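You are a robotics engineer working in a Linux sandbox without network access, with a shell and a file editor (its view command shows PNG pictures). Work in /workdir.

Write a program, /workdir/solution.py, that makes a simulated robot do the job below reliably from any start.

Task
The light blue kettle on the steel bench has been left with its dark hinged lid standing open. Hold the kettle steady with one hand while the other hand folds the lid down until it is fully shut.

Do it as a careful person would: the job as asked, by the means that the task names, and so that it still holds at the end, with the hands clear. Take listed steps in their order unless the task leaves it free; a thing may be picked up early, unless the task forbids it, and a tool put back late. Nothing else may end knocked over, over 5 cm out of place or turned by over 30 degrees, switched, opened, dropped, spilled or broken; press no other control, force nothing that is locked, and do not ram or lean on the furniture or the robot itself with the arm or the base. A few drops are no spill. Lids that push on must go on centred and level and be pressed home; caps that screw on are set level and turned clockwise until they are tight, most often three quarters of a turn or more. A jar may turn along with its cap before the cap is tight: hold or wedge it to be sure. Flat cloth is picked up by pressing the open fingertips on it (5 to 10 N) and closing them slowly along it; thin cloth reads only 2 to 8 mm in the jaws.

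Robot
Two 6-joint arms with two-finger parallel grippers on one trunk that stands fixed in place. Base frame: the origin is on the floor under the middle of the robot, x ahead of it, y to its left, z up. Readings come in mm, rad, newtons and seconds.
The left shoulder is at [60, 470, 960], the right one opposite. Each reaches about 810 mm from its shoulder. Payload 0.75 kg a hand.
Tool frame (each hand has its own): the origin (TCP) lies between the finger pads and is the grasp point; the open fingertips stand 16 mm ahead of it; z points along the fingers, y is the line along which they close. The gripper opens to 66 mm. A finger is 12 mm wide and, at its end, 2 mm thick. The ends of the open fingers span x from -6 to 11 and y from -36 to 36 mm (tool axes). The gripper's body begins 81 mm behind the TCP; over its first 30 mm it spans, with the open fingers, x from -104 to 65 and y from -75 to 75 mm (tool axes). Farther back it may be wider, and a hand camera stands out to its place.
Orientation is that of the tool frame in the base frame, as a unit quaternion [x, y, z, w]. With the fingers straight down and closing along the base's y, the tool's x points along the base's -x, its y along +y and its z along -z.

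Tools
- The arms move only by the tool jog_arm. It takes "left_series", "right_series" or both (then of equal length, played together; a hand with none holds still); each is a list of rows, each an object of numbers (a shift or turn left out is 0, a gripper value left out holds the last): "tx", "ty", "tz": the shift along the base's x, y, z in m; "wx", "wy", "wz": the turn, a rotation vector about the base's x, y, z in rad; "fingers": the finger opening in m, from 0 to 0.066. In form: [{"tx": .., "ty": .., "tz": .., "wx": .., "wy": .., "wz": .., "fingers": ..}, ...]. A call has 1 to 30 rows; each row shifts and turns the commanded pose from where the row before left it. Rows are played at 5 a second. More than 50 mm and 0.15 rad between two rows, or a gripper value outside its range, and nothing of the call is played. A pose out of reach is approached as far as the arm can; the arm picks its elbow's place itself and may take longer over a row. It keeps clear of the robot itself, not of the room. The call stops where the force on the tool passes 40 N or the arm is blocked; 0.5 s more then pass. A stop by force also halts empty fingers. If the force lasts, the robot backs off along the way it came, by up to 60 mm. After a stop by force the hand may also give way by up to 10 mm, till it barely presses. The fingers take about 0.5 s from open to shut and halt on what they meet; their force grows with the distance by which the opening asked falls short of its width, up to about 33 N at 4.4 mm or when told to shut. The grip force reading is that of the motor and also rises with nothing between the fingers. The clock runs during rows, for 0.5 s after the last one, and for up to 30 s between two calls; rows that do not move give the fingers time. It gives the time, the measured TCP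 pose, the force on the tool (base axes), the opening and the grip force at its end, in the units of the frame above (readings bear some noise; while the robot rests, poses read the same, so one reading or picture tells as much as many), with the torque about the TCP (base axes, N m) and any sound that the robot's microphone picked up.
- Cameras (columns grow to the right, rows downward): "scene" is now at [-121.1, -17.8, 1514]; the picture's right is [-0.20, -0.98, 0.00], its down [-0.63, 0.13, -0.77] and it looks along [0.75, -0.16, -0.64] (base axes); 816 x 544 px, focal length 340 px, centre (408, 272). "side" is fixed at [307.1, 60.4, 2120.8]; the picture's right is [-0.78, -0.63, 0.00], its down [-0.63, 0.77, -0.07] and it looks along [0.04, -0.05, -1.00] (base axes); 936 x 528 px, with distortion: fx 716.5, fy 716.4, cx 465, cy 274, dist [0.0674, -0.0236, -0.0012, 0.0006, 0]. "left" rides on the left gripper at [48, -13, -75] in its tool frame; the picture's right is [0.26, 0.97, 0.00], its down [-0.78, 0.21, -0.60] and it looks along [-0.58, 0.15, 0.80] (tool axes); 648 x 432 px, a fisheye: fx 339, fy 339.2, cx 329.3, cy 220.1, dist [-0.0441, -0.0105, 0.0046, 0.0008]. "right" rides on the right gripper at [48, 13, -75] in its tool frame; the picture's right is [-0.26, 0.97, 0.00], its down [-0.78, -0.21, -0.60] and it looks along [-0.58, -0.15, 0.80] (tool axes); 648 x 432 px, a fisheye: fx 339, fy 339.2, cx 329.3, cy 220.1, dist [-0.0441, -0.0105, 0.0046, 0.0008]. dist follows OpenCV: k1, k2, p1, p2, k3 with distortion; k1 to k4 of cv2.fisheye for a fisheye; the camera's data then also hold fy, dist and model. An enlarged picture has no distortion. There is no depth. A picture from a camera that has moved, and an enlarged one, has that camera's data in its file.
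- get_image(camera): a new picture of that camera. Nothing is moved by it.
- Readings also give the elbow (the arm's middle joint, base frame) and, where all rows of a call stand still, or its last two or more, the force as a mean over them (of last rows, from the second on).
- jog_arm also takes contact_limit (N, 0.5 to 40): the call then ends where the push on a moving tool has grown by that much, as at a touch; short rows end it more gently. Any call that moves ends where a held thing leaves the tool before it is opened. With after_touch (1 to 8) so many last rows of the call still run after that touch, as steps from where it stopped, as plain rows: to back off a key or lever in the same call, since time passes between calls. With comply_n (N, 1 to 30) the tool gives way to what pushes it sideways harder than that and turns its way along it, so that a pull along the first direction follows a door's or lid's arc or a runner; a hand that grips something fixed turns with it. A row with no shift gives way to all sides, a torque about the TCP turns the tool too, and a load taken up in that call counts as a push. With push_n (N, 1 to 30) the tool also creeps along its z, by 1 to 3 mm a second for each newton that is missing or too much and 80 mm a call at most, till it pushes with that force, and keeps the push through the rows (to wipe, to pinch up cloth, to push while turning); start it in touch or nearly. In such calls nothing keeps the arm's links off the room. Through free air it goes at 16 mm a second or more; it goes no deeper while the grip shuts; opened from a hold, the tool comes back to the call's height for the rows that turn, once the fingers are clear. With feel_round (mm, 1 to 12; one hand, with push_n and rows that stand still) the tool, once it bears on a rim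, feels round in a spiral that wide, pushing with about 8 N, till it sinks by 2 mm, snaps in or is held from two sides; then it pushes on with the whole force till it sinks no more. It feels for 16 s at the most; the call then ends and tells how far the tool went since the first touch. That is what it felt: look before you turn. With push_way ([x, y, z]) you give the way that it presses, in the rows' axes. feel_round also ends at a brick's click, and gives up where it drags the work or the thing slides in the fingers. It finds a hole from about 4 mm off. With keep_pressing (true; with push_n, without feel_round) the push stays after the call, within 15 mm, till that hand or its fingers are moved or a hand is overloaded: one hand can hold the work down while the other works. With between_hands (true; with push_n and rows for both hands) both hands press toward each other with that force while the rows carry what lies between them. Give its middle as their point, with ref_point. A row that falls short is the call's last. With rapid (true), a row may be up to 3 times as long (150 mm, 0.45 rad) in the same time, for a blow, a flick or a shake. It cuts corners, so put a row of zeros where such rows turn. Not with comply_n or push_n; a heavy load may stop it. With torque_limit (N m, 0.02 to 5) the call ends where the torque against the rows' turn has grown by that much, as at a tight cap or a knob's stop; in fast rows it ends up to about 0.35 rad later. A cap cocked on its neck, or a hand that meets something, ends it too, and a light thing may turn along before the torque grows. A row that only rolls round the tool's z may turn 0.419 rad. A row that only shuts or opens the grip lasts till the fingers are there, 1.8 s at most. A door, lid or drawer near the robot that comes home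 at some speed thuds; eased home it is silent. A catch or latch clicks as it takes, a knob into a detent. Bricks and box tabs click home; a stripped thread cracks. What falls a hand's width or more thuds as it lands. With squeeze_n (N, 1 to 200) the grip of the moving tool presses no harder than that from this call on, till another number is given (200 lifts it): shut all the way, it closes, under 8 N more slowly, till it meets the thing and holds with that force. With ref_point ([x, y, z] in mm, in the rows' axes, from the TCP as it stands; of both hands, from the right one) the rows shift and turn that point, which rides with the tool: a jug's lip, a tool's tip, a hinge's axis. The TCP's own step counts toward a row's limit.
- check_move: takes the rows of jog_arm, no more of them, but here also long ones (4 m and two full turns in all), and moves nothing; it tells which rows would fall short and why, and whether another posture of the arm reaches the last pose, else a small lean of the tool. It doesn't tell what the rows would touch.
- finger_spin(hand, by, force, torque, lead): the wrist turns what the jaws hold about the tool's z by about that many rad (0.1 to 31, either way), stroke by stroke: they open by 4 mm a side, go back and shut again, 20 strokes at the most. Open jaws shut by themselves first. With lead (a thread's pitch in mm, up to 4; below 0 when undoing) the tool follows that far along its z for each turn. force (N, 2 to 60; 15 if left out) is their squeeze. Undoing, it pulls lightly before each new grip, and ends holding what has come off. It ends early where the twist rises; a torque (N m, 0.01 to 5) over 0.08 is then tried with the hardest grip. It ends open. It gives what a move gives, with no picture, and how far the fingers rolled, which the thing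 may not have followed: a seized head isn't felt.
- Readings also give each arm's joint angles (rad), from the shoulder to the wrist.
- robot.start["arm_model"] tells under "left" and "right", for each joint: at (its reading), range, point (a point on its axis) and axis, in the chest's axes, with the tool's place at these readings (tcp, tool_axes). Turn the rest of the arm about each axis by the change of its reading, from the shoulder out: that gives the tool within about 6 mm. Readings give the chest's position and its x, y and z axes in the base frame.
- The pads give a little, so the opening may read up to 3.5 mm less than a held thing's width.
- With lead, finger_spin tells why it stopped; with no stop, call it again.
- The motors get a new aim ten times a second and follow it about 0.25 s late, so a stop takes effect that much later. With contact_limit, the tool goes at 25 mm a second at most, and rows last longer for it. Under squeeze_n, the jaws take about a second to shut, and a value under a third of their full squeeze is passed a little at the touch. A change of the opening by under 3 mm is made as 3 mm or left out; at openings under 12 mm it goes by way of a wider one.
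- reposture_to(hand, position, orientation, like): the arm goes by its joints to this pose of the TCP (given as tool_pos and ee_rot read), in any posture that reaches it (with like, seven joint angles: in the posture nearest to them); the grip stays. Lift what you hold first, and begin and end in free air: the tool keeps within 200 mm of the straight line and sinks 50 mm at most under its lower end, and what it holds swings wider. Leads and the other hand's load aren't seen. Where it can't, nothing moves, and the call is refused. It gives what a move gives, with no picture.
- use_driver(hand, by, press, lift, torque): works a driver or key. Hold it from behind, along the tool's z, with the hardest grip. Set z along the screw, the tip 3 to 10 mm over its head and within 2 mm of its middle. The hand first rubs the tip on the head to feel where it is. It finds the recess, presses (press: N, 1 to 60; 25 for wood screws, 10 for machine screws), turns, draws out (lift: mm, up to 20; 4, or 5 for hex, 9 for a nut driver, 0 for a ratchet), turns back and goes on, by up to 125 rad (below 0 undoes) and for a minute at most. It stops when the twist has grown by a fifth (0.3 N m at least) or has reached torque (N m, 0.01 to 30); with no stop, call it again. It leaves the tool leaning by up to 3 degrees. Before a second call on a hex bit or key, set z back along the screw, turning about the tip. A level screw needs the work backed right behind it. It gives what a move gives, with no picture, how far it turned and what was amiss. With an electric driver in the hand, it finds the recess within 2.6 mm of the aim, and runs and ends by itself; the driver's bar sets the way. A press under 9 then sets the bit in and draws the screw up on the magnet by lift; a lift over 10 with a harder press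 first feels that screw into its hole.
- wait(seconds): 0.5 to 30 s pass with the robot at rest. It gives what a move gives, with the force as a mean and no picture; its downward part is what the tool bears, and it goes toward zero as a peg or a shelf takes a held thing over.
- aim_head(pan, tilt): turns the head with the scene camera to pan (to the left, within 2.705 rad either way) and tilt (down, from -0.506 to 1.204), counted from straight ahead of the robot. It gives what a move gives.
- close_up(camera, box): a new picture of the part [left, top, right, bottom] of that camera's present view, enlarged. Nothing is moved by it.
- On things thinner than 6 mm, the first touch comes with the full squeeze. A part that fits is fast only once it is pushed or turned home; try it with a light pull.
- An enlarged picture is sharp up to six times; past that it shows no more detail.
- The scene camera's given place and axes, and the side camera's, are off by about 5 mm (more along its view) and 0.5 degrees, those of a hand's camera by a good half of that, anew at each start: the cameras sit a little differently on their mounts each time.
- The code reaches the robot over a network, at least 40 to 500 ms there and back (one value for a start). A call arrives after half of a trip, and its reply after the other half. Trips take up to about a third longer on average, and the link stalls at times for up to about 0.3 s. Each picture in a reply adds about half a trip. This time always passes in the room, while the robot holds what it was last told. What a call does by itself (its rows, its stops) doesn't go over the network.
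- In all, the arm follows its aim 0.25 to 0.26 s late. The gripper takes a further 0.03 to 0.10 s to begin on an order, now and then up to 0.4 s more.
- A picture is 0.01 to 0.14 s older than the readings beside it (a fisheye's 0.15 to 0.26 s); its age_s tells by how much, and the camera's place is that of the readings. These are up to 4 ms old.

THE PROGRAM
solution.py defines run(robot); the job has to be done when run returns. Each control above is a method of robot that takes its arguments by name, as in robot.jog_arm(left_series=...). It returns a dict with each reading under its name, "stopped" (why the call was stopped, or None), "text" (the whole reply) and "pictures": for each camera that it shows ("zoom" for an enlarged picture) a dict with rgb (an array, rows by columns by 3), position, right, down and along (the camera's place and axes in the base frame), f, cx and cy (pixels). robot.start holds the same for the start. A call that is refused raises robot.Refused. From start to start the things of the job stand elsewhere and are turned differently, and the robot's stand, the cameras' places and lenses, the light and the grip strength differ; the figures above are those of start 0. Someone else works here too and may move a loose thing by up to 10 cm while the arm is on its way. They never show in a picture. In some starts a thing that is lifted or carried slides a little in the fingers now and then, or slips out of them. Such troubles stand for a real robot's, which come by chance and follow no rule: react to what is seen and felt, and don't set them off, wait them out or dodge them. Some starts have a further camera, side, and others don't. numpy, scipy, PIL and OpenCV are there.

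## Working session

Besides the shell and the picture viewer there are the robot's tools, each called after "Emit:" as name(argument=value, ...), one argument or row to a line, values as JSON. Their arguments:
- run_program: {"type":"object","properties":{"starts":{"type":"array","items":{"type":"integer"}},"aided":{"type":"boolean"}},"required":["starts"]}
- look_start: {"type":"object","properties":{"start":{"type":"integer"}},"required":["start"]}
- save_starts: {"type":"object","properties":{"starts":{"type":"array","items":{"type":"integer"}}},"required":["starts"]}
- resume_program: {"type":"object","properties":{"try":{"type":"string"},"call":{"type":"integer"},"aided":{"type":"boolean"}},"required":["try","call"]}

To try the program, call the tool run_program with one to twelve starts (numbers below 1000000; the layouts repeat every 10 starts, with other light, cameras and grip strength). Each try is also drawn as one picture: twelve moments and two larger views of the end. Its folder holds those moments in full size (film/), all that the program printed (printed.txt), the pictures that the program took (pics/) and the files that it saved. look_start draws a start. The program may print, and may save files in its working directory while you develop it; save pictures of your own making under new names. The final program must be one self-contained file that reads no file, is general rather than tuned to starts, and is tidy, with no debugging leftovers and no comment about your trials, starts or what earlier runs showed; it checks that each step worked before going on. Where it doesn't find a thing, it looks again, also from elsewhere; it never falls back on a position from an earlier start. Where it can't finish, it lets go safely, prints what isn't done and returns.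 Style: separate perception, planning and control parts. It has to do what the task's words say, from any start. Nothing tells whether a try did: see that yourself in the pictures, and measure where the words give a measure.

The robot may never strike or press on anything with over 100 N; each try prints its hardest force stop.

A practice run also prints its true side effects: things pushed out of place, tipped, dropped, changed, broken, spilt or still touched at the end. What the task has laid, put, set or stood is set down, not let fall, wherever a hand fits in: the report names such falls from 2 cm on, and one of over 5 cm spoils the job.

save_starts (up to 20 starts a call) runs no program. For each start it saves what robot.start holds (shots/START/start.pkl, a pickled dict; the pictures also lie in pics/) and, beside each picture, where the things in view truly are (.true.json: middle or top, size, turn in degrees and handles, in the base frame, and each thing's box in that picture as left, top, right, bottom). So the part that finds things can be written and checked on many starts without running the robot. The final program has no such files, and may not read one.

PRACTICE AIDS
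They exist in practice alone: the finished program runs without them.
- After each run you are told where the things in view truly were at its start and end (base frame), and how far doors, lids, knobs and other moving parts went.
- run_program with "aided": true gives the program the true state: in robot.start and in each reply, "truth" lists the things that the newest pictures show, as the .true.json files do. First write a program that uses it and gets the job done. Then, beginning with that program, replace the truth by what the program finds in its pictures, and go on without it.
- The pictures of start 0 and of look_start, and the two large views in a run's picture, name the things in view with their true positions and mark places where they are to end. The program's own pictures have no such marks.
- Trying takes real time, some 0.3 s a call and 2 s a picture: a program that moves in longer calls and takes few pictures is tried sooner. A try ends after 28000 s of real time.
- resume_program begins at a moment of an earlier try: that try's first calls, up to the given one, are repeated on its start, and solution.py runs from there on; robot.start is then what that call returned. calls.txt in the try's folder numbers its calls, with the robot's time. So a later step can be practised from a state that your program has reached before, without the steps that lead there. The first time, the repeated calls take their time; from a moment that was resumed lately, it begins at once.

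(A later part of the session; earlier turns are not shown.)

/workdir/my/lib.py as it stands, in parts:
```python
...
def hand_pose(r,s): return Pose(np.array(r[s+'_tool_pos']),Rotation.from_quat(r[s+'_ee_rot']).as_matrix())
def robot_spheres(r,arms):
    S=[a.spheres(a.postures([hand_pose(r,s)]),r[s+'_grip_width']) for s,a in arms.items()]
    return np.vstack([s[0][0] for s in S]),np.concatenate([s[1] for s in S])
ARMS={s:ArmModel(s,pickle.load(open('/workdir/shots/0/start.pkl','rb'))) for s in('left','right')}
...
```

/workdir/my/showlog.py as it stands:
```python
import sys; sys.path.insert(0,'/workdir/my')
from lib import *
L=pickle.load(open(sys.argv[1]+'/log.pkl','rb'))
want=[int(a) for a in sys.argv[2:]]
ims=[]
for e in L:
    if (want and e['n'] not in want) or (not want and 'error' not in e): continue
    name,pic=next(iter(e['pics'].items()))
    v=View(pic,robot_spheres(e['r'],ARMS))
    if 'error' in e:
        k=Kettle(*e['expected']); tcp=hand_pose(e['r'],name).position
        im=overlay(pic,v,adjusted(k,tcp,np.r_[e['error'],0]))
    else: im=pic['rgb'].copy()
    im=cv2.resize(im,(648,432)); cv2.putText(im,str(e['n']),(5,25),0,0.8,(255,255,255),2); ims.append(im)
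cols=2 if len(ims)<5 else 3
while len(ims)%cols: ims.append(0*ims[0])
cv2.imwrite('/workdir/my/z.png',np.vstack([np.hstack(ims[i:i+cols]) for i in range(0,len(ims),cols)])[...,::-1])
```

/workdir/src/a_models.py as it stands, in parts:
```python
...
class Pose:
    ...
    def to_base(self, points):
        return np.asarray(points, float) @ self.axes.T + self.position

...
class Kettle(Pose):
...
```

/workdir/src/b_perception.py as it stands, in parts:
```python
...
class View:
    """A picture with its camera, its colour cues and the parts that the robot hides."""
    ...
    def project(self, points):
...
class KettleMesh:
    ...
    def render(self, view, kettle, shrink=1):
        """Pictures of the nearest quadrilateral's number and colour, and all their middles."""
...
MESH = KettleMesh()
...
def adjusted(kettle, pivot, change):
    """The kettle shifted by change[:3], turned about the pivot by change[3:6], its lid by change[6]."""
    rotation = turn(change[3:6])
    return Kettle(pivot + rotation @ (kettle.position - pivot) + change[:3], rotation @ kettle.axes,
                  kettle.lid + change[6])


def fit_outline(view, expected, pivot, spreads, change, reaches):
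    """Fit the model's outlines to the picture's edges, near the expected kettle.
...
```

Emit:
run_program(
  starts=[10,11,12,13,15,16,17,18,19],
  aided=true,
)

```text
start 10: the program ran to its end; ended at 110 s after 91 calls; force stops 0; side effects: none; picture: runs/008_start10/film.png
truly, at the start (base frame, mm): kettle middle [446.0, 42.0, 998.0], turned 91.0 degrees; kettle lid middle [445.0, 64.0, 1156.0], turned to 82.0 degrees (shut 0.0, open 82.0); soup jug middle [350.0, 569.0, 963.0], turned -150.0 degrees; baking potato middle [381.0, -356.0, 928.0], turned -70.0 degrees; blue soup bowl middle [321.0, 300.0, 931.0], turned -90.0 degrees; small vegetable board middle [380.0, -350.0, 904.0], turned -90.0 degrees; microwave power dial middle [590.0, -453.0, 1094.0], turned to 180.0 degrees (shut 0.0, open 180.0); microwave timer dial middle [590.0, -453.0, 997.0], turned to 0.0 degrees (shut 0.0, open 300.0); soup kettle heat dial middle [538.0, 340.0, 952.0], turned to 210.0 degrees (shut 210.0, open 0.0); induction hob back right knob middle [305.0, 775.0, 965.0], turned to 0.0 degrees (shut 0.0, open 170.0); microwave door middle [618.0, -224.0, 1041.0], turned to 0.0 degrees (shut 0.0, open 100.0); soup kettle lid middle [713.0, 340.0, 1225.0], turned -90.0 degrees
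truly, at the end (base frame, mm): kettle middle [446.0, 42.0, 998.0], turned 92.0 degrees; kettle lid middle [446.0, 14.0, 1099.0], turned to -0.0 degrees (shut 0.0, open 82.0); soup jug middle [350.0, 569.0, 963.0], turned -150.0 degrees; blue soup bowl middle [321.0, 300.0, 931.0], turned -90.0 degrees; baking potato middle [381.0, -356.0, 928.0], turned -70.0 degrees; microwave power dial middle [590.0, -453.0, 1094.0], turned to 180.0 degrees (shut 0.0, open 180.0); small vegetable board middle [380.0, -350.0, 904.0], turned -90.0 degrees; soup kettle heat dial middle [538.0, 340.0, 952.0], turned to 210.0 degrees (shut 210.0, open 0.0); microwave timer dial middle [590.0, -453.0, 997.0], turned to 0.0 degrees (shut 0.0, open 300.0); induction hob back right knob middle [305.0, 775.0, 965.0], turned to 0.0 degrees (shut 0.0, open 170.0); microwave door middle [618.0, -224.0, 1041.0], turned to 0.0 degrees (shut 0.0, open 100.0); soup kettle lid middle [713.0, 340.0, 1225.0], turned -90.0 degrees
truly, parts that move: kettle lid turns from 0 (shut) to 82 (open) degrees: 82 at the start, -0 to 82 on the way, -0 at the end; microwave power dial turns from 0 (shut) to 180 (open) degrees: 180 at the start, 180 to 180 on the way, 180 at the end; microwave timer dial turns from 0 (shut) to 300 (open) degrees: 0 at the start, 0 to 0 on the way, 0 at the end; soup kettle heat dial turns from 210 (shut) to 0 (open) degrees: 210 at the start, 210 to 210 on the way, 210 at the end; induction hob back right knob turns from 0 (shut) to 170 (open) degrees: 0 at the start, 0 to 0 on the way, 0 at the end; microwave door turns from 0 (shut) to 100 (open) degrees: 0 at the start, 0 to 0 on the way, 0 at the end; kettle switch turns from 0 (shut) to 14 (open) degrees: 0 at the start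, 0 to 0 on the way, 0 at the end
  #59 jog_arm ['heard: click'] None
Done: the lid is shut and the hands are clear.

start 11: the program ran to its end; ended at 108 s after 89 calls; force stops 0; side effects: none; picture: runs/008_start11/film.png
truly, at the start (base frame, mm): kettle middle [389.0, -72.0, 998.0], turned -124.0 degrees; kettle lid middle [377.0, -90.0, 1156.0], turned to 82.0 degrees (shut 0.0, open 82.0); soup jug middle [350.0, 569.0, 963.0], turned -150.0 degrees; baking potato middle [381.0, -356.0, 928.0], turned -70.0 degrees; small vegetable board middle [380.0, -350.0, 904.0], turned -90.0 degrees; microwave power dial middle [590.0, -453.0, 1094.0], turned to 180.0 degrees (shut 0.0, open 180.0); microwave timer dial middle [590.0, -453.0, 997.0], turned to 0.0 degrees (shut 0.0, open 300.0); soup kettle heat dial middle [538.0, 340.0, 952.0], turned to 210.0 degrees (shut 210.0, open 0.0); blue soup bowl middle [380.0, 204.0, 931.0], turned -90.0 degrees; induction hob back right knob middle [305.0, 775.0, 965.0], turned to 0.0 degrees (shut 0.0, open 170.0); microwave door middle [618.0, -224.0, 1041.0], turned to 0.0 degrees (shut 0.0, open 100.0); soup kettle lid middle [713.0, 340.0, 1225.0], turned -90.0 degrees
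truly, at the end (base frame, mm): kettle middle [389.0, -72.0, 998.0], turned -125.0 degrees; kettle lid middle [406.0, -49.0, 1099.0], turned to -0.0 degrees (shut 0.0, open 82.0); soup jug middle [350.0, 569.0, 963.0], turned -150.0 degrees; baking potato middle [381.0, -356.0, 928.0], turned -70.0 degrees; small vegetable board middle [380.0, -350.0, 904.0], turned -90.0 degrees; microwave power dial middle [590.0, -453.0, 1094.0], turned to 180.0 degrees (shut 0.0, open 180.0); microwave timer dial middle [590.0, -453.0, 997.0], turned to 0.0 degrees (shut 0.0, open 300.0); soup kettle heat dial middle [538.0, 340.0, 952.0], turned to 210.0 degrees (shut 210.0, open 0.0); induction hob back right knob middle [305.0, 775.0, 965.0], turned to 0.0 degrees (shut 0.0, open 170.0); blue soup bowl middle [380.0, 204.0, 931.0], turned -90.0 degrees; microwave door middle [618.0, -224.0, 1041.0], turned to 0.0 degrees (shut 0.0, open 100.0); soup kettle lid middle [713.0, 340.0, 1225.0], turned -90.0 degrees
truly, parts that move: kettle lid turns from 0 (shut) to 82 (open) degrees: 82 at the start, -0 to 82 on the way, -0 at the end; microwave power dial turns from 0 (shut) to 180 (open) degrees: 180 at the start, 180 to 180 on the way, 180 at the end; microwave timer dial turns from 0 (shut) to 300 (open) degrees: 0 at the start, 0 to 0 on the way, 0 at the end; soup kettle heat dial turns from 210 (shut) to 0 (open) degrees: 210 at the start, 210 to 210 on the way, 210 at the end; induction hob back right knob turns from 0 (shut) to 170 (open) degrees: 0 at the start, 0 to 0 on the way, 0 at the end; microwave door turns from 0 (shut) to 100 (open) degrees: 0 at the start, 0 to 0 on the way, 0 at the end; kettle switch turns from 0 (shut) to 14 (open) degrees: 0 at the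 start, 0 to 0 on the way, 0 at the end
  #60 jog_arm ['heard: click'] None
Done: the lid is shut and the hands are clear.

start 12: the program ran to its end; ended at 101 s after 88 calls; force stops 0; side effects: none; picture: runs/008_start12/film.png
truly, at the start (base frame, mm): kettle middle [466.0, -15.0, 998.0], turned -180.0 degrees; kettle lid middle [444.0, -16.0, 1156.0], turned to 82.0 degrees (shut 0.0, open 82.0); soup jug middle [350.0, 569.0, 963.0], turned -150.0 degrees; baking potato middle [381.0, -356.0, 928.0], turned -70.0 degrees; blue soup bowl middle [318.0, 300.0, 931.0], turned -90.0 degrees; small vegetable board middle [380.0, -350.0, 904.0], turned -90.0 degrees; microwave power dial middle [590.0, -453.0, 1094.0], turned to 180.0 degrees (shut 0.0, open 180.0); microwave timer dial middle [590.0, -453.0, 997.0], turned to 0.0 degrees (shut 0.0, open 300.0); soup kettle heat dial middle [538.0, 340.0, 952.0], turned to 210.0 degrees (shut 210.0, open 0.0); induction hob back right knob middle [305.0, 775.0, 965.0], turned to 0.0 degrees (shut 0.0, open 170.0); microwave door middle [618.0, -224.0, 1041.0], turned to 0.0 degrees (shut 0.0, open 100.0); soup kettle lid middle [713.0, 340.0, 1225.0], turned -90.0 degrees
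truly, at the end (base frame, mm): kettle middle [464.0, -15.0, 998.0], turned 179.0 degrees; kettle lid middle [492.0, -16.0, 1099.0], turned to -0.0 degrees (shut 0.0, open 82.0); soup jug middle [350.0, 569.0, 963.0], turned -150.0 degrees; baking potato middle [381.0, -356.0, 928.0], turned -70.0 degrees; blue soup bowl middle [318.0, 300.0, 931.0], turned -90.0 degrees; microwave power dial middle [590.0, -453.0, 1094.0], turned to 180.0 degrees (shut 0.0, open 180.0); small vegetable board middle [380.0, -350.0, 904.0], turned -90.0 degrees; microwave timer dial middle [590.0, -453.0, 997.0], turned to 0.0 degrees (shut 0.0, open 300.0); soup kettle heat dial middle [538.0, 340.0, 952.0], turned to 210.0 degrees (shut 210.0, open 0.0); soup kettle lid middle [713.0, 340.0, 1225.0], turned -90.0 degrees; microwave door middle [618.0, -224.0, 1041.0], turned to 0.0 degrees (shut 0.0, open 100.0)
truly, parts that move: kettle lid turns from 0 (shut) to 82 (open) degrees: 82 at the start, -0 to 82 on the way, -0 at the end; microwave power dial turns from 0 (shut) to 180 (open) degrees: 180 at the start, 180 to 180 on the way, 180 at the end; microwave timer dial turns from 0 (shut) to 300 (open) degrees: 0 at the start, 0 to 0 on the way, 0 at the end; soup kettle heat dial turns from 210 (shut) to 0 (open) degrees: 210 at the start, 210 to 210 on the way, 210 at the end; induction hob back right knob turns from 0 (shut) to 170 (open) degrees: 0 at the start, 0 to 0 on the way, 0 at the end; microwave door turns from 0 (shut) to 100 (open) degrees: 0 at the start, 0 to 0 on the way, 0 at the end; kettle switch turns from 0 (shut) to 14 (open) degrees: 0 at the start, 0 to 0 on the way, 0 at the end; microwave turntable turns from 0 (shut) to 90 (open) degrees: 0 at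 the start, 0 to 0 on the way, 0 at the end
  #52 jog_arm ['heard: click'] None
Done: the lid is shut and the hands are clear.

start 13: the program ran to its end; ended at 119 s after 88 calls; force stops 0; side effects: none; picture: runs/008_start13/film.png
truly, at the start (base frame, mm): kettle middle [389.0, -25.0, 998.0], turned -130.0 degrees; kettle lid middle [375.0, -42.0, 1156.0], turned to 82.0 degrees (shut 0.0, open 82.0); soup jug middle [350.0, 569.0, 963.0], turned -150.0 degrees; baking potato middle [381.0, -356.0, 928.0], turned -70.0 degrees; small vegetable board middle [380.0, -350.0, 904.0], turned -90.0 degrees; microwave power dial middle [590.0, -453.0, 1094.0], turned to 180.0 degrees (shut 0.0, open 180.0); blue soup bowl middle [448.0, 300.0, 931.0], turned -90.0 degrees; microwave timer dial middle [590.0, -453.0, 997.0], turned to 0.0 degrees (shut 0.0, open 300.0); soup kettle heat dial middle [538.0, 340.0, 952.0], turned to 210.0 degrees (shut 210.0, open 0.0); induction hob back right knob middle [305.0, 775.0, 965.0], turned to 0.0 degrees (shut 0.0, open 170.0); microwave door middle [618.0, -224.0, 1041.0], turned to 0.0 degrees (shut 0.0, open 100.0); soup kettle lid middle [713.0, 340.0, 1225.0], turned -90.0 degrees
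truly, at the end (base frame, mm): kettle middle [389.0, -23.0, 998.0], turned -131.0 degrees; kettle lid middle [407.0, -2.0, 1099.0], turned to -0.0 degrees (shut 0.0, open 82.0); soup jug middle [350.0, 569.0, 963.0], turned -150.0 degrees; baking potato middle [381.0, -356.0, 928.0], turned -70.0 degrees; small vegetable board middle [380.0, -350.0, 904.0], turned -90.0 degrees; microwave power dial middle [590.0, -453.0, 1094.0], turned to 180.0 degrees (shut 0.0, open 180.0); microwave timer dial middle [590.0, -453.0, 997.0], turned to 0.0 degrees (shut 0.0, open 300.0); blue soup bowl middle [448.0, 300.0, 931.0], turned -90.0 degrees; soup kettle heat dial middle [538.0, 340.0, 952.0], turned to 210.0 degrees (shut 210.0, open 0.0); induction hob back right knob middle [305.0, 775.0, 965.0], turned to 0.0 degrees (shut 0.0, open 170.0); microwave door middle [618.0, -224.0, 1041.0], turned to 0.0 degrees (shut 0.0, open 100.0); soup kettle lid middle [713.0, 340.0, 1225.0], turned -90.0 degrees
truly, parts that move: kettle lid turns from 0 (shut) to 82 (open) degrees: 82 at the start, -0 to 82 on the way, -0 at the end; microwave power dial turns from 0 (shut) to 180 (open) degrees: 180 at the start, 180 to 180 on the way, 180 at the end; microwave timer dial turns from 0 (shut) to 300 (open) degrees: 0 at the start, 0 to 0 on the way, 0 at the end; soup kettle heat dial turns from 210 (shut) to 0 (open) degrees: 210 at the start, 210 to 210 on the way, 210 at the end; induction hob back right knob turns from 0 (shut) to 170 (open) degrees: 0 at the start, 0 to 0 on the way, 0 at the end; microwave door turns from 0 (shut) to 100 (open) degrees: 0 at the start, 0 to 0 on the way, 0 at the end; kettle switch turns from 0 (shut) to 14 (open) degrees: 0 at the start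, 0 to 0 on the way, 0 at the end
  #56 jog_arm ['heard: click'] None
Done: the lid is shut and the hands are clear.

start 15: the program ran to its end; ended at 102 s after 77 calls; force stops 0; side effects: none; picture: runs/008_start15/film.png
truly, at the start (base frame, mm): kettle middle [367.0, -22.0, 998.0], turned -137.0 degrees; kettle lid middle [352.0, -37.0, 1156.0], turned to 82.0 degrees (shut 0.0, open 82.0); soup jug middle [350.0, 469.0, 963.0], turned -150.0 degrees; baking potato middle [381.0, -456.0, 928.0], turned -70.0 degrees; small vegetable board middle [380.0, -450.0, 904.0], turned -90.0 degrees; induction hob back right knob middle [305.0, 675.0, 965.0], turned to 0.0 degrees (shut 0.0, open 170.0); blue soup bowl middle [380.0, 283.0, 931.0], turned -90.0 degrees; microwave power dial middle [590.0, -553.0, 1094.0], turned to 180.0 degrees (shut 0.0, open 180.0); microwave timer dial middle [590.0, -553.0, 997.0], turned to 0.0 degrees (shut 0.0, open 300.0); microwave door middle [618.0, -324.0, 1041.0], turned to 0.0 degrees (shut 0.0, open 100.0); soup kettle heat dial middle [538.0, 240.0, 952.0], turned to 210.0 degrees (shut 210.0, open 0.0); induction hob front right knob middle [305.0, 815.0, 965.0], turned to 0.0 degrees (shut 0.0, open 170.0)
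truly, at the end (base frame, mm): kettle middle [368.0, -19.0, 998.0], turned -138.0 degrees; kettle lid middle [389.0, -1.0, 1099.0], turned to -0.0 degrees (shut 0.0, open 82.0); soup jug middle [350.0, 469.0, 963.0], turned -150.0 degrees; baking potato middle [381.0, -456.0, 928.0], turned -70.0 degrees; small vegetable board middle [380.0, -450.0, 904.0], turned -90.0 degrees; induction hob back right knob middle [305.0, 675.0, 965.0], turned to 0.0 degrees (shut 0.0, open 170.0); microwave power dial middle [590.0, -553.0, 1094.0], turned to 180.0 degrees (shut 0.0, open 180.0); blue soup bowl middle [380.0, 283.0, 931.0], turned -90.0 degrees; microwave timer dial middle [590.0, -553.0, 997.0], turned to 0.0 degrees (shut 0.0, open 300.0); microwave door middle [618.0, -324.0, 1041.0], turned to 0.0 degrees (shut 0.0, open 100.0); induction hob front right knob middle [305.0, 815.0, 965.0], turned to 0.0 degrees (shut 0.0, open 170.0); soup kettle heat dial middle [538.0, 240.0, 952.0], turned to 210.0 degrees (shut 210.0, open 0.0)
truly, parts that move: kettle lid turns from 0 (shut) to 82 (open) degrees: 82 at the start, -0 to 82 on the way, -0 at the end; induction hob back right knob turns from 0 (shut) to 170 (open) degrees: 0 at the start, 0 to 0 on the way, 0 at the end; microwave power dial turns from 0 (shut) to 180 (open) degrees: 180 at the start, 180 to 180 on the way, 180 at the end; microwave timer dial turns from 0 (shut) to 300 (open) degrees: 0 at the start, 0 to 0 on the way, 0 at the end; microwave door turns from 0 (shut) to 100 (open) degrees: 0 at the start, 0 to 0 on the way, 0 at the end; soup kettle heat dial turns from 210 (shut) to 0 (open) degrees: 210 at the start, 210 to 210 on the way, 210 at the end; induction hob front right knob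 turns from 0 (shut) to 170 (open) degrees: 0 at the start, 0 to 0 on the way, 0 at the end; kettle switch turns from 0 (shut) to 14 (open) degrees: 0 at the start, 0 to 0 on the way, 0 at the end
  #46 jog_arm ['heard: click'] None
Done: the lid is shut and the hands are clear.

start 16: the program ran to its end; ended at 110 s after 91 calls; force stops 0; side effects: none; picture: runs/008_start16/film.png
truly, at the start (base frame, mm): kettle middle [506.0, 8.0, 998.0], turned 148.0 degrees; kettle lid middle [487.0, 19.0, 1156.0], turned to 82.0 degrees (shut 0.0, open 82.0); blue soup bowl middle [430.0, 337.0, 931.0], turned -90.0 degrees; soup jug middle [400.0, 719.0, 963.0], turned -150.0 degrees; soup kettle heat dial middle [588.0, 490.0, 952.0], turned to 210.0 degrees (shut 210.0, open 0.0); baking potato middle [431.0, -206.0, 928.0], turned -70.0 degrees; microwave power dial middle [640.0, -304.0, 1094.0], turned to 180.0 degrees (shut 0.0, open 180.0); small vegetable board middle [430.0, -200.0, 904.0], turned -90.0 degrees; microwave timer dial middle [640.0, -304.0, 997.0], turned to 0.0 degrees (shut 0.0, open 300.0)
truly, at the end (base frame, mm): kettle middle [506.0, 7.0, 998.0], turned 148.0 degrees; kettle lid middle [529.0, -8.0, 1099.0], turned to -0.0 degrees (shut 0.0, open 82.0); blue soup bowl middle [430.0, 337.0, 931.0], turned -90.0 degrees; soup jug middle [400.0, 719.0, 963.0], turned -150.0 degrees; soup kettle heat dial middle [588.0, 490.0, 952.0], turned to 210.0 degrees (shut 210.0, open 0.0); baking potato middle [431.0, -206.0, 928.0], turned -70.0 degrees; microwave power dial middle [640.0, -304.0, 1094.0], turned to 180.0 degrees (shut 0.0, open 180.0); small vegetable board middle [430.0, -200.0, 904.0],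 turned -90.0 degrees; microwave timer dial middle [640.0, -304.0, 997.0], turned to 0.0 degrees (shut 0.0, open 300.0)
truly, parts that move: kettle lid turns from 0 (shut) to 82 (open) degrees: 82 at the start, -0 to 82 on the way, -0 at the end; soup kettle heat dial turns from 210 (shut) to 0 (open) degrees: 210 at the start, 210 to 210 on the way, 210 at the end; microwave power dial turns from 0 (shut) to 180 (open) degrees: 180 at the start, 180 to 180 on the way, 180 at the end; microwave timer dial turns from 0 (shut) to 300 (open) degrees: 0 at the start, 0 to 0 on the way, 0 at the end; kettle switch turns from 0 (shut) to 14 (open) degrees: 0 at the start, 0 to 0 on the way, 0 at the end; microwave door turns from 0 (shut) to 100 (open) degrees: 0 at the start, 0 to 0 on the way, 0 at the end; microwave turntable turns from 0 (shut) to 90 (open) degrees: 0 at the start, 0 to 0 on the way, 0 at the end
  #58 jog_arm ['heard: click'] None
Done: the lid is shut and the hands are clear.

start 17: the program ran to its end; ended at 96 s after 88 calls; force stops 0; side effects: none; picture: runs/008_start17/film.png
truly, at the start (base frame, mm): kettle middle [506.0, -54.0, 998.0], turned 34.0 degrees; kettle lid middle [524.0, -42.0, 1156.0], turned to 82.0 degrees (shut 0.0, open 82.0); soup jug middle [400.0, 569.0, 963.0], turned -150.0 degrees; baking potato middle [431.0, -356.0, 928.0], turned -70.0 degrees; small vegetable board middle [430.0, -350.0, 904.0], turned -90.0 degrees; microwave power dial middle [640.0, -453.0, 1094.0], turned to 180.0 degrees (shut 0.0, open 180.0); induction hob back right knob middle [355.0, 775.0, 965.0], turned to 0.0 degrees (shut 0.0, open 170.0); soup kettle heat dial middle [588.0, 340.0, 952.0], turned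 to 210.0 degrees (shut 210.0, open 0.0); microwave timer dial middle [640.0, -453.0, 997.0], turned to 0.0 degrees (shut 0.0, open 300.0); blue soup bowl middle [430.0, 174.0, 931.0], turned -90.0 degrees
truly, at the end (base frame, mm): kettle middle [505.0, -54.0, 998.0], turned 34.0 degrees; kettle lid middle [482.0, -70.0, 1099.0], turned to -0.0 degrees (shut 0.0, open 82.0); soup jug middle [400.0, 569.0, 963.0], turned -150.0 degrees; baking potato middle [431.0, -356.0, 928.0], turned -70.0 degrees; small vegetable board middle [430.0, -350.0, 904.0], turned -90.0 degrees; microwave power dial middle [640.0, -453.0, 1094.0], turned to 180.0 degrees (shut 0.0, open 180.0); induction hob back right knob middle [355.0, 775.0, 965.0], turned to 0.0 degrees (shut 0.0, open 170.0); soup kettle heat dial middle [588.0, 340.0, 952.0], turned to 210.0 degrees (shut 210.0, open 0.0); microwave timer dial middle [640.0, -453.0, 997.0], turned to 0.0 degrees (shut 0.0, open 300.0); blue soup bowl middle [430.0, 174.0, 931.0], turned -90.0 degrees
truly, parts that move: kettle lid turns from 0 (shut) to 82 (open) degrees: 82 at the start, -0 to 82 on the way, -0 at the end; microwave power dial turns from 0 (shut) to 180 (open) degrees: 180 at the start, 180 to 180 on the way, 180 at the end; induction hob back right knob turns from 0 (shut) to 170 (open) degrees: 0 at the start, 0 to 0 on the way, 0 at the end; soup kettle heat dial turns from 210 (shut) to 0 (open) degrees: 210 at the start, 210 to 210 on the way, 210 at the end; microwave timer dial turns from 0 (shut) to 300 (open) degrees: 0 at the start, 0 to 0 on the way, 0 at the end; microwave door turns from 0 (shut) to 100 (open) degrees: 0 at the start, 0 to 0 on the way, 0 at the end; microwave turntable turns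 from 0 (shut) to 90 (open) degrees: 0 at the start, 0 to 0 on the way, 0 at the end; kettle switch turns from 0 (shut) to 14 (open) degrees: 0 at the start, 0 to 0 on the way, 0 at the end
  #55 jog_arm ['heard: click'] None
Done: the lid is shut and the hands are clear.

start 18: the program ran to its end; ended at 151 s after 122 calls; force stops 0; side effects: none; picture: runs/008_start18/film.png
truly, at the start (base frame, mm): kettle middle [460.0, -61.0, 998.0], turned 164.0 degrees; kettle lid middle [439.0, -56.0, 1156.0], turned to 82.0 degrees (shut 0.0, open 82.0); soup jug middle [350.0, 569.0, 963.0], turned -150.0 degrees; baking potato middle [381.0, -356.0, 928.0], turned -70.0 degrees; small vegetable board middle [380.0, -350.0, 904.0], turned -90.0 degrees; microwave power dial middle [590.0, -453.0, 1094.0], turned to 180.0 degrees (shut 0.0, open 180.0); blue soup bowl middle [380.0, 261.0, 931.0], turned -90.0 degrees; microwave timer dial middle [590.0, -453.0, 997.0], turned to 0.0 degrees (shut 0.0, open 300.0); soup kettle heat dial middle [538.0, 340.0, 952.0], turned to 210.0 degrees (shut 210.0, open 0.0); induction hob back right knob middle [305.0, 775.0, 965.0], turned to 0.0 degrees (shut 0.0, open 170.0); microwave door middle [618.0, -224.0, 1041.0], turned to 0.0 degrees (shut 0.0, open 100.0); soup kettle lid middle [713.0, 340.0, 1225.0], turned -90.0 degrees
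truly, at the end (base frame, mm): kettle middle [460.0, -62.0, 998.0], turned 164.0 degrees; kettle lid middle [487.0, -70.0, 1099.0], turned to -0.0 degrees (shut 0.0, open 82.0); soup jug middle [350.0, 569.0, 963.0], turned -150.0 degrees; baking potato middle [381.0, -356.0, 928.0], turned -70.0 degrees; small vegetable board middle [380.0, -350.0, 904.0], turned -90.0 degrees; microwave power dial middle [590.0, -453.0, 1094.0], turned to 180.0 degrees (shut 0.0, open 180.0); blue soup bowl middle [380.0, 261.0, 931.0], turned -90.0 degrees; microwave timer dial middle [590.0, -453.0, 997.0], turned to 0.0 degrees (shut 0.0, open 300.0); soup kettle heat dial middle [538.0, 340.0, 952.0], turned to 210.0 degrees (shut 210.0, open 0.0); microwave door middle [618.0, -224.0, 1041.0], turned to 0.0 degrees (shut 0.0, open 100.0); soup kettle lid middle [713.0, 340.0, 1225.0], turned -90.0 degrees
truly, parts that move: kettle lid turns from 0 (shut) to 82 (open) degrees: 82 at the start, -0 to 82 on the way, -0 at the end; microwave power dial turns from 0 (shut) to 180 (open) degrees: 180 at the start, 180 to 180 on the way, 180 at the end; microwave timer dial turns from 0 (shut) to 300 (open) degrees: 0 at the start, 0 to 0 on the way, 0 at the end; soup kettle heat dial turns from 210 (shut) to 0 (open) degrees: 210 at the start, 210 to 210 on the way, 210 at the end; induction hob back right knob turns from 0 (shut) to 170 (open) degrees: 0 at the start, 0 to 0 on the way, 0 at the end; microwave door turns from 0 (shut) to 100 (open) degrees: 0 at the start, 0 to 0 on the way, 0 at the end; kettle switch turns from 0 (shut) to 14 (open) degrees: 0 at the start, 0 to 0 on the way, 0 at the end; microwave turntable turns from 0 (shut) to 90 (open) degrees: 0 at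 the start, 0 to 0 on the way, 0 at the end
Setback: the right hand's camera does not show the kettle as expected.
  #91 jog_arm ['heard: click'] None
Done: the lid is shut and the hands are clear.

start 19: the program ran to its end; ended at 113 s after 81 calls; force stops 0; side effects: none; picture: runs/008_start19/film.png
truly, at the start (base frame, mm): kettle middle [375.0, 2.0, 998.0], turned 169.0 degrees; kettle lid middle [354.0, 6.0, 1156.0], turned to 82.0 degrees (shut 0.0, open 82.0); soup jug middle [350.0, 619.0, 963.0], turned -150.0 degrees; blue soup bowl middle [380.0, 317.0, 931.0], turned -90.0 degrees; baking potato middle [381.0, -306.0, 928.0], turned -70.0 degrees; microwave power dial middle [590.0, -403.0, 1094.0], turned to 180.0 degrees (shut 0.0, open 180.0); small vegetable board middle [380.0, -300.0, 904.0], turned -90.0 degrees; soup kettle heat dial middle [538.0, 390.0, 952.0], turned to 210.0 degrees (shut 210.0, open 0.0); microwave timer dial middle [590.0, -403.0, 997.0], turned to 0.0 degrees (shut 0.0, open 300.0); induction hob back right knob middle [305.0, 825.0, 965.0], turned to 0.0 degrees (shut 0.0, open 170.0); soup kettle lid middle [713.0, 390.0, 1225.0], turned -90.0 degrees; kettle switch middle [371.0, 102.0, 922.0], turned to 0.0 degrees (shut 0.0, open 14.0); soup kettle middle [713.0, 390.0, 1050.0], turned -90.0 degrees; microwave door middle [618.0, -174.0, 1041.0], turned to 0.0 degrees (shut 0.0, open 100.0)
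truly, at the end (base frame, mm): kettle middle [375.0, 2.0, 998.0], turned 168.0 degrees; kettle lid middle [402.0, -4.0, 1099.0], turned to -0.0 degrees (shut 0.0, open 82.0); soup jug middle [350.0, 619.0, 963.0], turned -150.0 degrees; blue soup bowl middle [380.0, 317.0, 931.0], turned -90.0 degrees; baking potato middle [381.0, -306.0, 928.0], turned -70.0 degrees; microwave power dial middle [590.0, -403.0, 1094.0], turned to 180.0 degrees (shut 0.0, open 180.0); soup kettle heat dial middle [538.0, 390.0, 952.0], turned to 210.0 degrees (shut 210.0, open 0.0); small vegetable board middle [380.0, -300.0, 904.0], turned -90.0 degrees; microwave timer dial middle [590.0, -403.0, 997.0], turned to 0.0 degrees (shut 0.0, open 300.0); soup kettle lid middle [713.0, 390.0, 1225.0], turned -90.0 degrees; soup kettle middle [713.0, 390.0, 1050.0], turned -90.0 degrees
truly, parts that move: kettle lid turns from 0 (shut) to 82 (open) degrees: 82 at the start, -0 to 82 on the way, -0 at the end; microwave power dial turns from 0 (shut) to 180 (open) degrees: 180 at the start, 180 to 180 on the way, 180 at the end; soup kettle heat dial turns from 210 (shut) to 0 (open) degrees: 210 at the start, 210 to 210 on the way, 210 at the end; microwave timer dial turns from 0 (shut) to 300 (open) degrees: 0 at the start, 0 to 0 on the way, 0 at the end; induction hob back right knob turns from 0 (shut) to 170 (open) degrees: 0 at the start, 0 to 0 on the way, 0 at the end; kettle switch turns from 0 (shut) to 14 (open) degrees: 0 at the start, 0 to 0 on the way, 0 at the end; microwave door turns from 0 (shut) to 100 (open) degrees: 0 at the start, 0 to 0 on the way, 0 at the end; microwave turntable turns from 0 (shut) to 90 (open) degrees: 0 at the start, 0 to 0 on the way, 0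 at the end
  #49 jog_arm ['heard: click'] None
Done: the lid is shut and the hands are clear.
```

```bash
cd /workdir; export OMP_NUM_THREADS=1; for s in 10 11 12 13 15 16 17 18 19; do echo "== $s"; grep -E "kettle \[" runs/008_start$s/trace.txt | cut -c1-100; grep handfit runs/008_start$s/trace.txt | sed 's/  handfit //; s/  */ /g' | paste - - - ; grep -B1 -m1 "jog_arm \['heard" runs/008_start$s/trace.txt | head -1 | cut -c1-100; done; python3 my/showlog.py runs/008_start18 $(grep handfit runs/008_start18/trace.txt | sed 's/.*#\([0-9]*\).*/\1/' | sed -n '4,5p;9,10p')
```

```text
== 10
  kettle [449.   7. 904.] 90 lid 82 | l az10 p25 | fold [-82.   0.] [-82.   4.] up True w22 | mw [[6
#11 [-4.9 2.9 -0.7] [-0.2 0.8 2.9] a=0.70	#13 [-4.7 1.4 -2.6] [-0.5 0.9 3.1] a=0.74	#17 [-3.5 4.6 -7.2] [-1. 0.6 2.9] a=0.79
#34 [-12.3 11.3 -4.3] [-3.4 -1.6 4.4] a=0.81	#37 [-10.3 13.3 -8.4] [-3.3 -1.9 4.5] a=0.79	#40 [-12. 15.7 -9.8] [-3.4 -2. 3.9] a=0.74
  #58 t69.4 r rows1 p[ 384   20 1130] w22.1 F[ 4 19  0] lid 22.1 k[446.0, 42.0, 998.0],92.0
== 11
  kettle [395. -39. 903.] -125 lid 82 | r az20 p25 | fold [98.  0.] [98. 12.] up True w24 | mw [[584
#11 [ 9.5 -2.7 0.5] [-1.3 3.5 0.3] a=0.66	#14 [ 8.3 -2.5 -1.7] [-1.1 3.1 0.3] a=0.65	#17 [ 6.3 -3.1 -8.6] [0.5 2.6 0.4] a=0.65
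#33 [ 6.5 -12.3 -2.1] [ 0.9 -0.3 -1.3] a=0.72	#36 [ 1.9 -9.3 -2.4] [ 0.5 -1.4 -2.1] a=0.74	#39 [ 0.2 -8.3 -0.3] [ 0.3 -1.7 -2. ] a=0.63
  #59 t69.6 l rows1 p[ 356  -16 1139] w24.2 F[  4 -18   0] lid 26.4 k[389.0, -72.0, 998.0],-125.0
== 12
  kettle [501. -16. 902.] 180 lid 82 | l az0 p25 | fold [-114.   36.] [-114.   12.] up False w36 | m
#11 [-1.2 3.7 12.3] [ 2.2 -2. 1.1] a=0.79	#13 [-1. 3.8 12.4] [ 2.4 -2.1 1.1] a=0.78	#18 [-1.5 2.9 11.7] [ 2.6 -2.1 0.9] a=0.79
#33 [-3.7 9.7 0.1] [-0.4 -0.8 -0.5] a=0.41	#36 [-3.1 8.6 -1.2] [-0.5 -1. -0.7] a=0.30	#40 [-1.1 9.8 -1.4] [-1.7 0.5 -1.6] a=0.30
  #51 t59.4 r rows1 p[ 506  -53 1142] w36.3 F[3 0 5] lid 26.5 k[465.0, -14.0, 998.0],180.0
== 13
  kettle [405.  -0. 903.] -130 lid 82 | r az-20 p25 | fold [90.  0.] [110.  12.] up True w24 | mw [[
#11 [ 2.6 2. -3.7] [ 1. -1.1 0.4] a=0.74	#14 [ 3.2 3.6 -4.1] [ 1.2 -1.3 1. ] a=0.82	#16 [ 3.6 4.8 -5.9] [ 1. -1.2 1.2] a=0.85
#31 [17.9 3.1 -3.6] [-3.6 2. 0.8] a=0.66	#34 [13.6 0.4 -2.5] [-3.3 1.8 2.4] a=0.67	#39 [12.6 2.4 -1.1] [-3.2 1.6 2.8] a=0.65
  #55 t73.6 l rows1 p[ 384   38 1136] w25.2 F[0 0 4] lid 24.0 k[389.0, -24.0, 998.0],-131.0
== 15
  kettle [387.  10. 903.] -136 lid 82 | r az-10 p25 | fold [106.   0.] [106.  12.] up True w26 | mw 
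#11 [ -7.7 -16. -8.8] [ 0.9 4. -1.1] a=0.71	#13 [ -8.3 -16.9 -15. ] [ 1.4 3.3 -1.4] a=0.78	#15 [ -7. -17.2 -14.6] [ 1.6 2.8 -1.6] a=0.80
#29 [ -3.6 -13.5 2.5] [-1.9 0.5 -3.4] a=0.74	#32 [ -6.7 -13. 2. ] [-1.9 0.1 -3.6] a=0.76	#35 [ -6.7 -15. 0.5] [-1.8 0.4 -3. ] a=0.70
  #45 t62.1 l rows1 p[ 349   32 1138] w27.0 F[  5 -17  -2] lid 23.4 k[367.0, -19.0, 998.0],-137.0
== 16
  kettle [522.  -9. 898.] 149 lid 82 | l az10 p25 | fold [-98.  36.] [-78.  12.] up False w26 | mw [
#11 [14. 6.8 2.1] [-0.2 1.9 1.5] a=0.78	#13 [13.9 7.4 -0.7] [-0.4 1.2 1.5] a=0.80	#15 [14.9 7.4 1.2] [-0.5 1.4 1.6] a=0.80
#28 [17.9 2.8 1.8] [-0.5 1.5 0.4] a=0.56	#31 [17.4 1.3 0. ] [-0.1 1.1 0.2] a=0.34	#37 [16.4 -0.7 0.6] [0.2 1.5 0.2] a=0.42
  #57 t67.5 r rows1 p[ 517  -55 1132] w27.4 F[-14 -11  -4] lid 17.8 k[506.0, 8.0, 998.0],149.0
== 17
  kettle [491. -73. 902.] 34 lid 82 | l az80 p25 | fold [50.  0.] [50. 12.] up True w41 | mw [[662.0
#11 [-13.9 -2.8 -4.1] [-0.6 3.9 0.4] a=0.80	#13 [-13. -5. -7.4] [-2.1 3.6 -0.8] a=0.79	#15 [-14.1 -5.8 -2. ] [-1.5 3. -0.8] a=0.48
#31 [-7.5 5.4 -2.9] [-0.1 2.1 -1.7] a=0.56	#34 [-8.6 4.4 -4.2] [ 0.1 1.9 -1.8] a=0.39	#37 [-9.1 2.5 0.6] [ 0.1 1.5 -0.1] a=0.23
  #54 t58.5 r rows1 p[ 517 -114 1138] w42.2 F[19  5  0] lid 24.0 k[505.0, -54.0, 998.0],34.0
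== 18
  kettle [476. -70. 900.] 164 lid 82 | l az0 p25 | fold [-98.  24.] [-98.  12.] up False w27 | mw [[
  kettle [476. -71. 900.] 165 lid 82 | l az0 p25 | fold [-98.  24.] [-98.  12.] up False w27 | mw [[
#11 [29.6 15.2 0.3] [-0.2 2.2 3. ] a=0.79	#13 [30.2 16.3 -2. ] [-0.5 2.3 3.2] a=0.78	#15 [30.6 14.5 -3. ] [-0.4 2.1 3.1] a=0.75
#27 [ 4.9 -21.9 -41.3] [-8.3 7.6 -6.3] a=0.00	#30 [ 3.6 -22.4 -39.9] [-9.9 5.2 -4.1] a=0.00	#47 [29.8 14.7 -0.3] [-0.3 2.2 3.1] a=0.79
#49 [31.3 16. -2.7] [-0.4 2.2 3.3] a=0.78	#52 [26.4 15.3 -5.6] [-0.3 1.4 3. ] a=0.75	#66 [ 8.1 -8.5 14. ] [ 0.4 1.5 -2.5] a=0.46
#73 [13.4 -7.3 7.1] [ 0.8 0.4 -1.3] a=0.33	#81 [12.4 -8.3 7.9] [ 0.6 1.2 -0.7] a=0.32	
  #90 t115.7 r rows13 p[ 479 -129 1152] w27.4 F[2 1 5] lid 33.2 k[460.0, -62.0, 998.0],164.0
== 19
  kettle [401.  -9. 902.] 168 lid 82 | l az0 p25 | fold [-82.  24.] [-82.   4.] up False w21 | mw [[
#11 [ 6.6 16.1 0.6] [2.9 1.7 0.7] a=0.75	#14 [ 6.9 16.2 2.1] [2.7 2.1 0.6] a=0.73	#19 [ 7. 16.6 2.1] [2.5 1.7 0.6] a=0.76
#31 [ 5. 12.2 -7.6] [-3.9 -2.6 1.4] a=0.46	#34 [ 4.6 12.9 -9.6] [-3.3 -2.6 1.1] a=0.42	#39 [ 3.8 11.6 -9. ] [-2.6 -2.1 1.2] a=0.30
  #48 t68.2 r rows1 p[ 401  -48 1128] w22.5 F[-2  0  3] lid 23.3 k[375.0, 3.0, 998.0],168.0
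```

View /workdir/my/z.png

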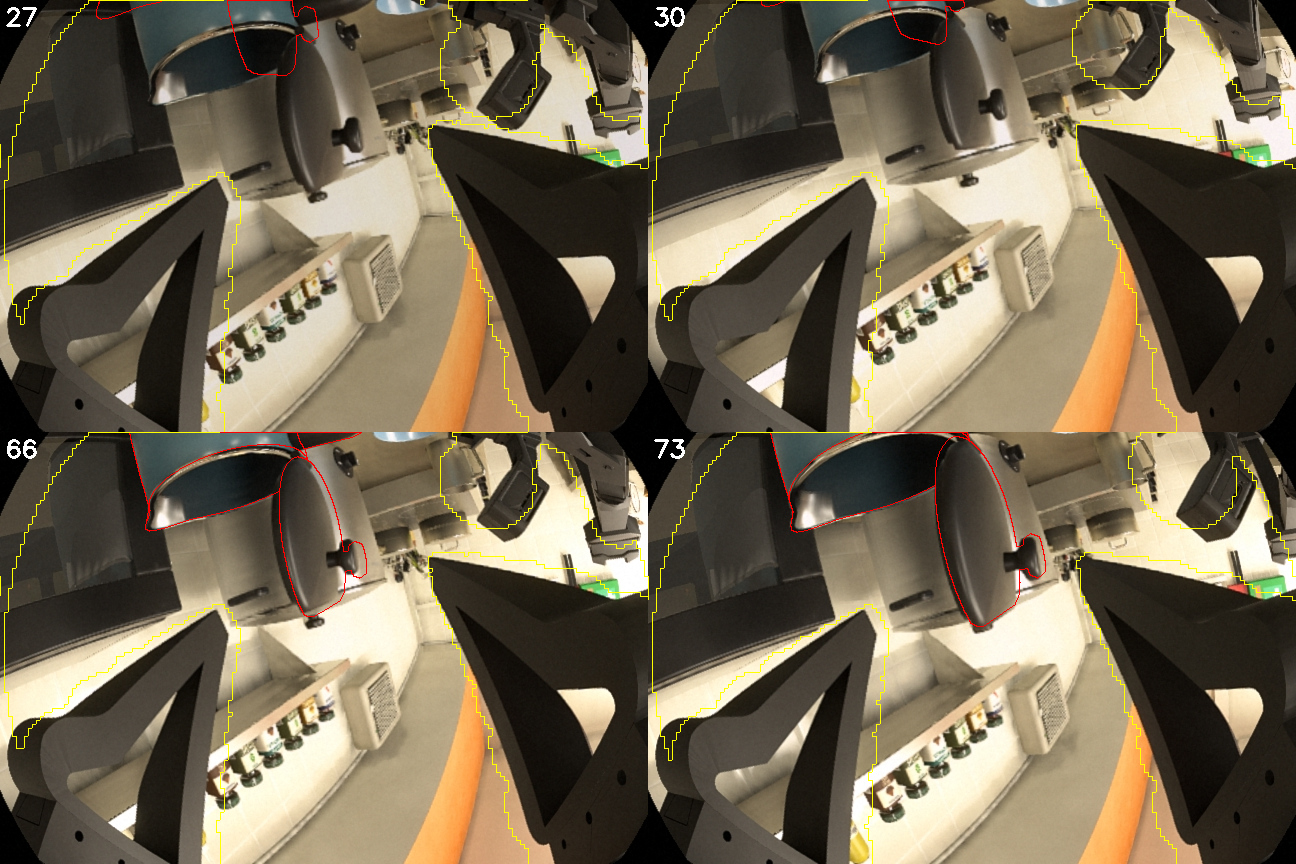

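```bash
cd /workdir; export OMP_NUM_THREADS=1; cat > /tmp/a.py <<'EOF'
import sys; sys.path.insert(0,'/workdir/my')
from lib import *
ims=[]
for run,n,box in (('008_start10',37,None),('008_start18',81,None),('008_start13',39,None),('008_start16',31,None)):
    e=[e for e in pickle.load(open(f'runs/{run}/log.pkl','rb')) if e['n']==n][0]
    name,pic=next(iter(e['pics'].items())); v=View(pic); k=Kettle(*e['expected']); tcp=hand_pose(e['r'],name).position
    c=fit_outline(View(pic,robot_spheres(e['r'],ARMS)),k,tcp,[12,12,12,.06,.06,.06,.002],np.r_[e['error'],0],(4,3,2,1.5)); kk=adjusted(k,tcp,c)
    u=v.project(kk.to_base([55,0,235])); M=np.array([[1.7,0,250-1.7*u[0]],[0,1.7,250-1.7*u[1]]])
    g=cv2.warpAffine((255*(pic['rgb']/255.)**0.6).astype(np.uint8),M,(500,500),flags=cv2.INTER_CUBIC)
    L=cv2.warpAffine(MESH.render(v,kk)[1].astype(np.uint8),M,(500,500),flags=cv2.INTER_NEAREST); ed=(L!=np.roll(L,1,0))|(L!=np.roll(L,1,1)); ed[::2]&=False; ed[:,::2]&=False; g[ed]=(255,0,0); ims.append(g)
cv2.imwrite('my/z.png',np.vstack([np.hstack(ims[:2]),np.hstack(ims[2:])])[...,::-1])
EOF
python3 /tmp/a.py
```

```text
(no output)
```

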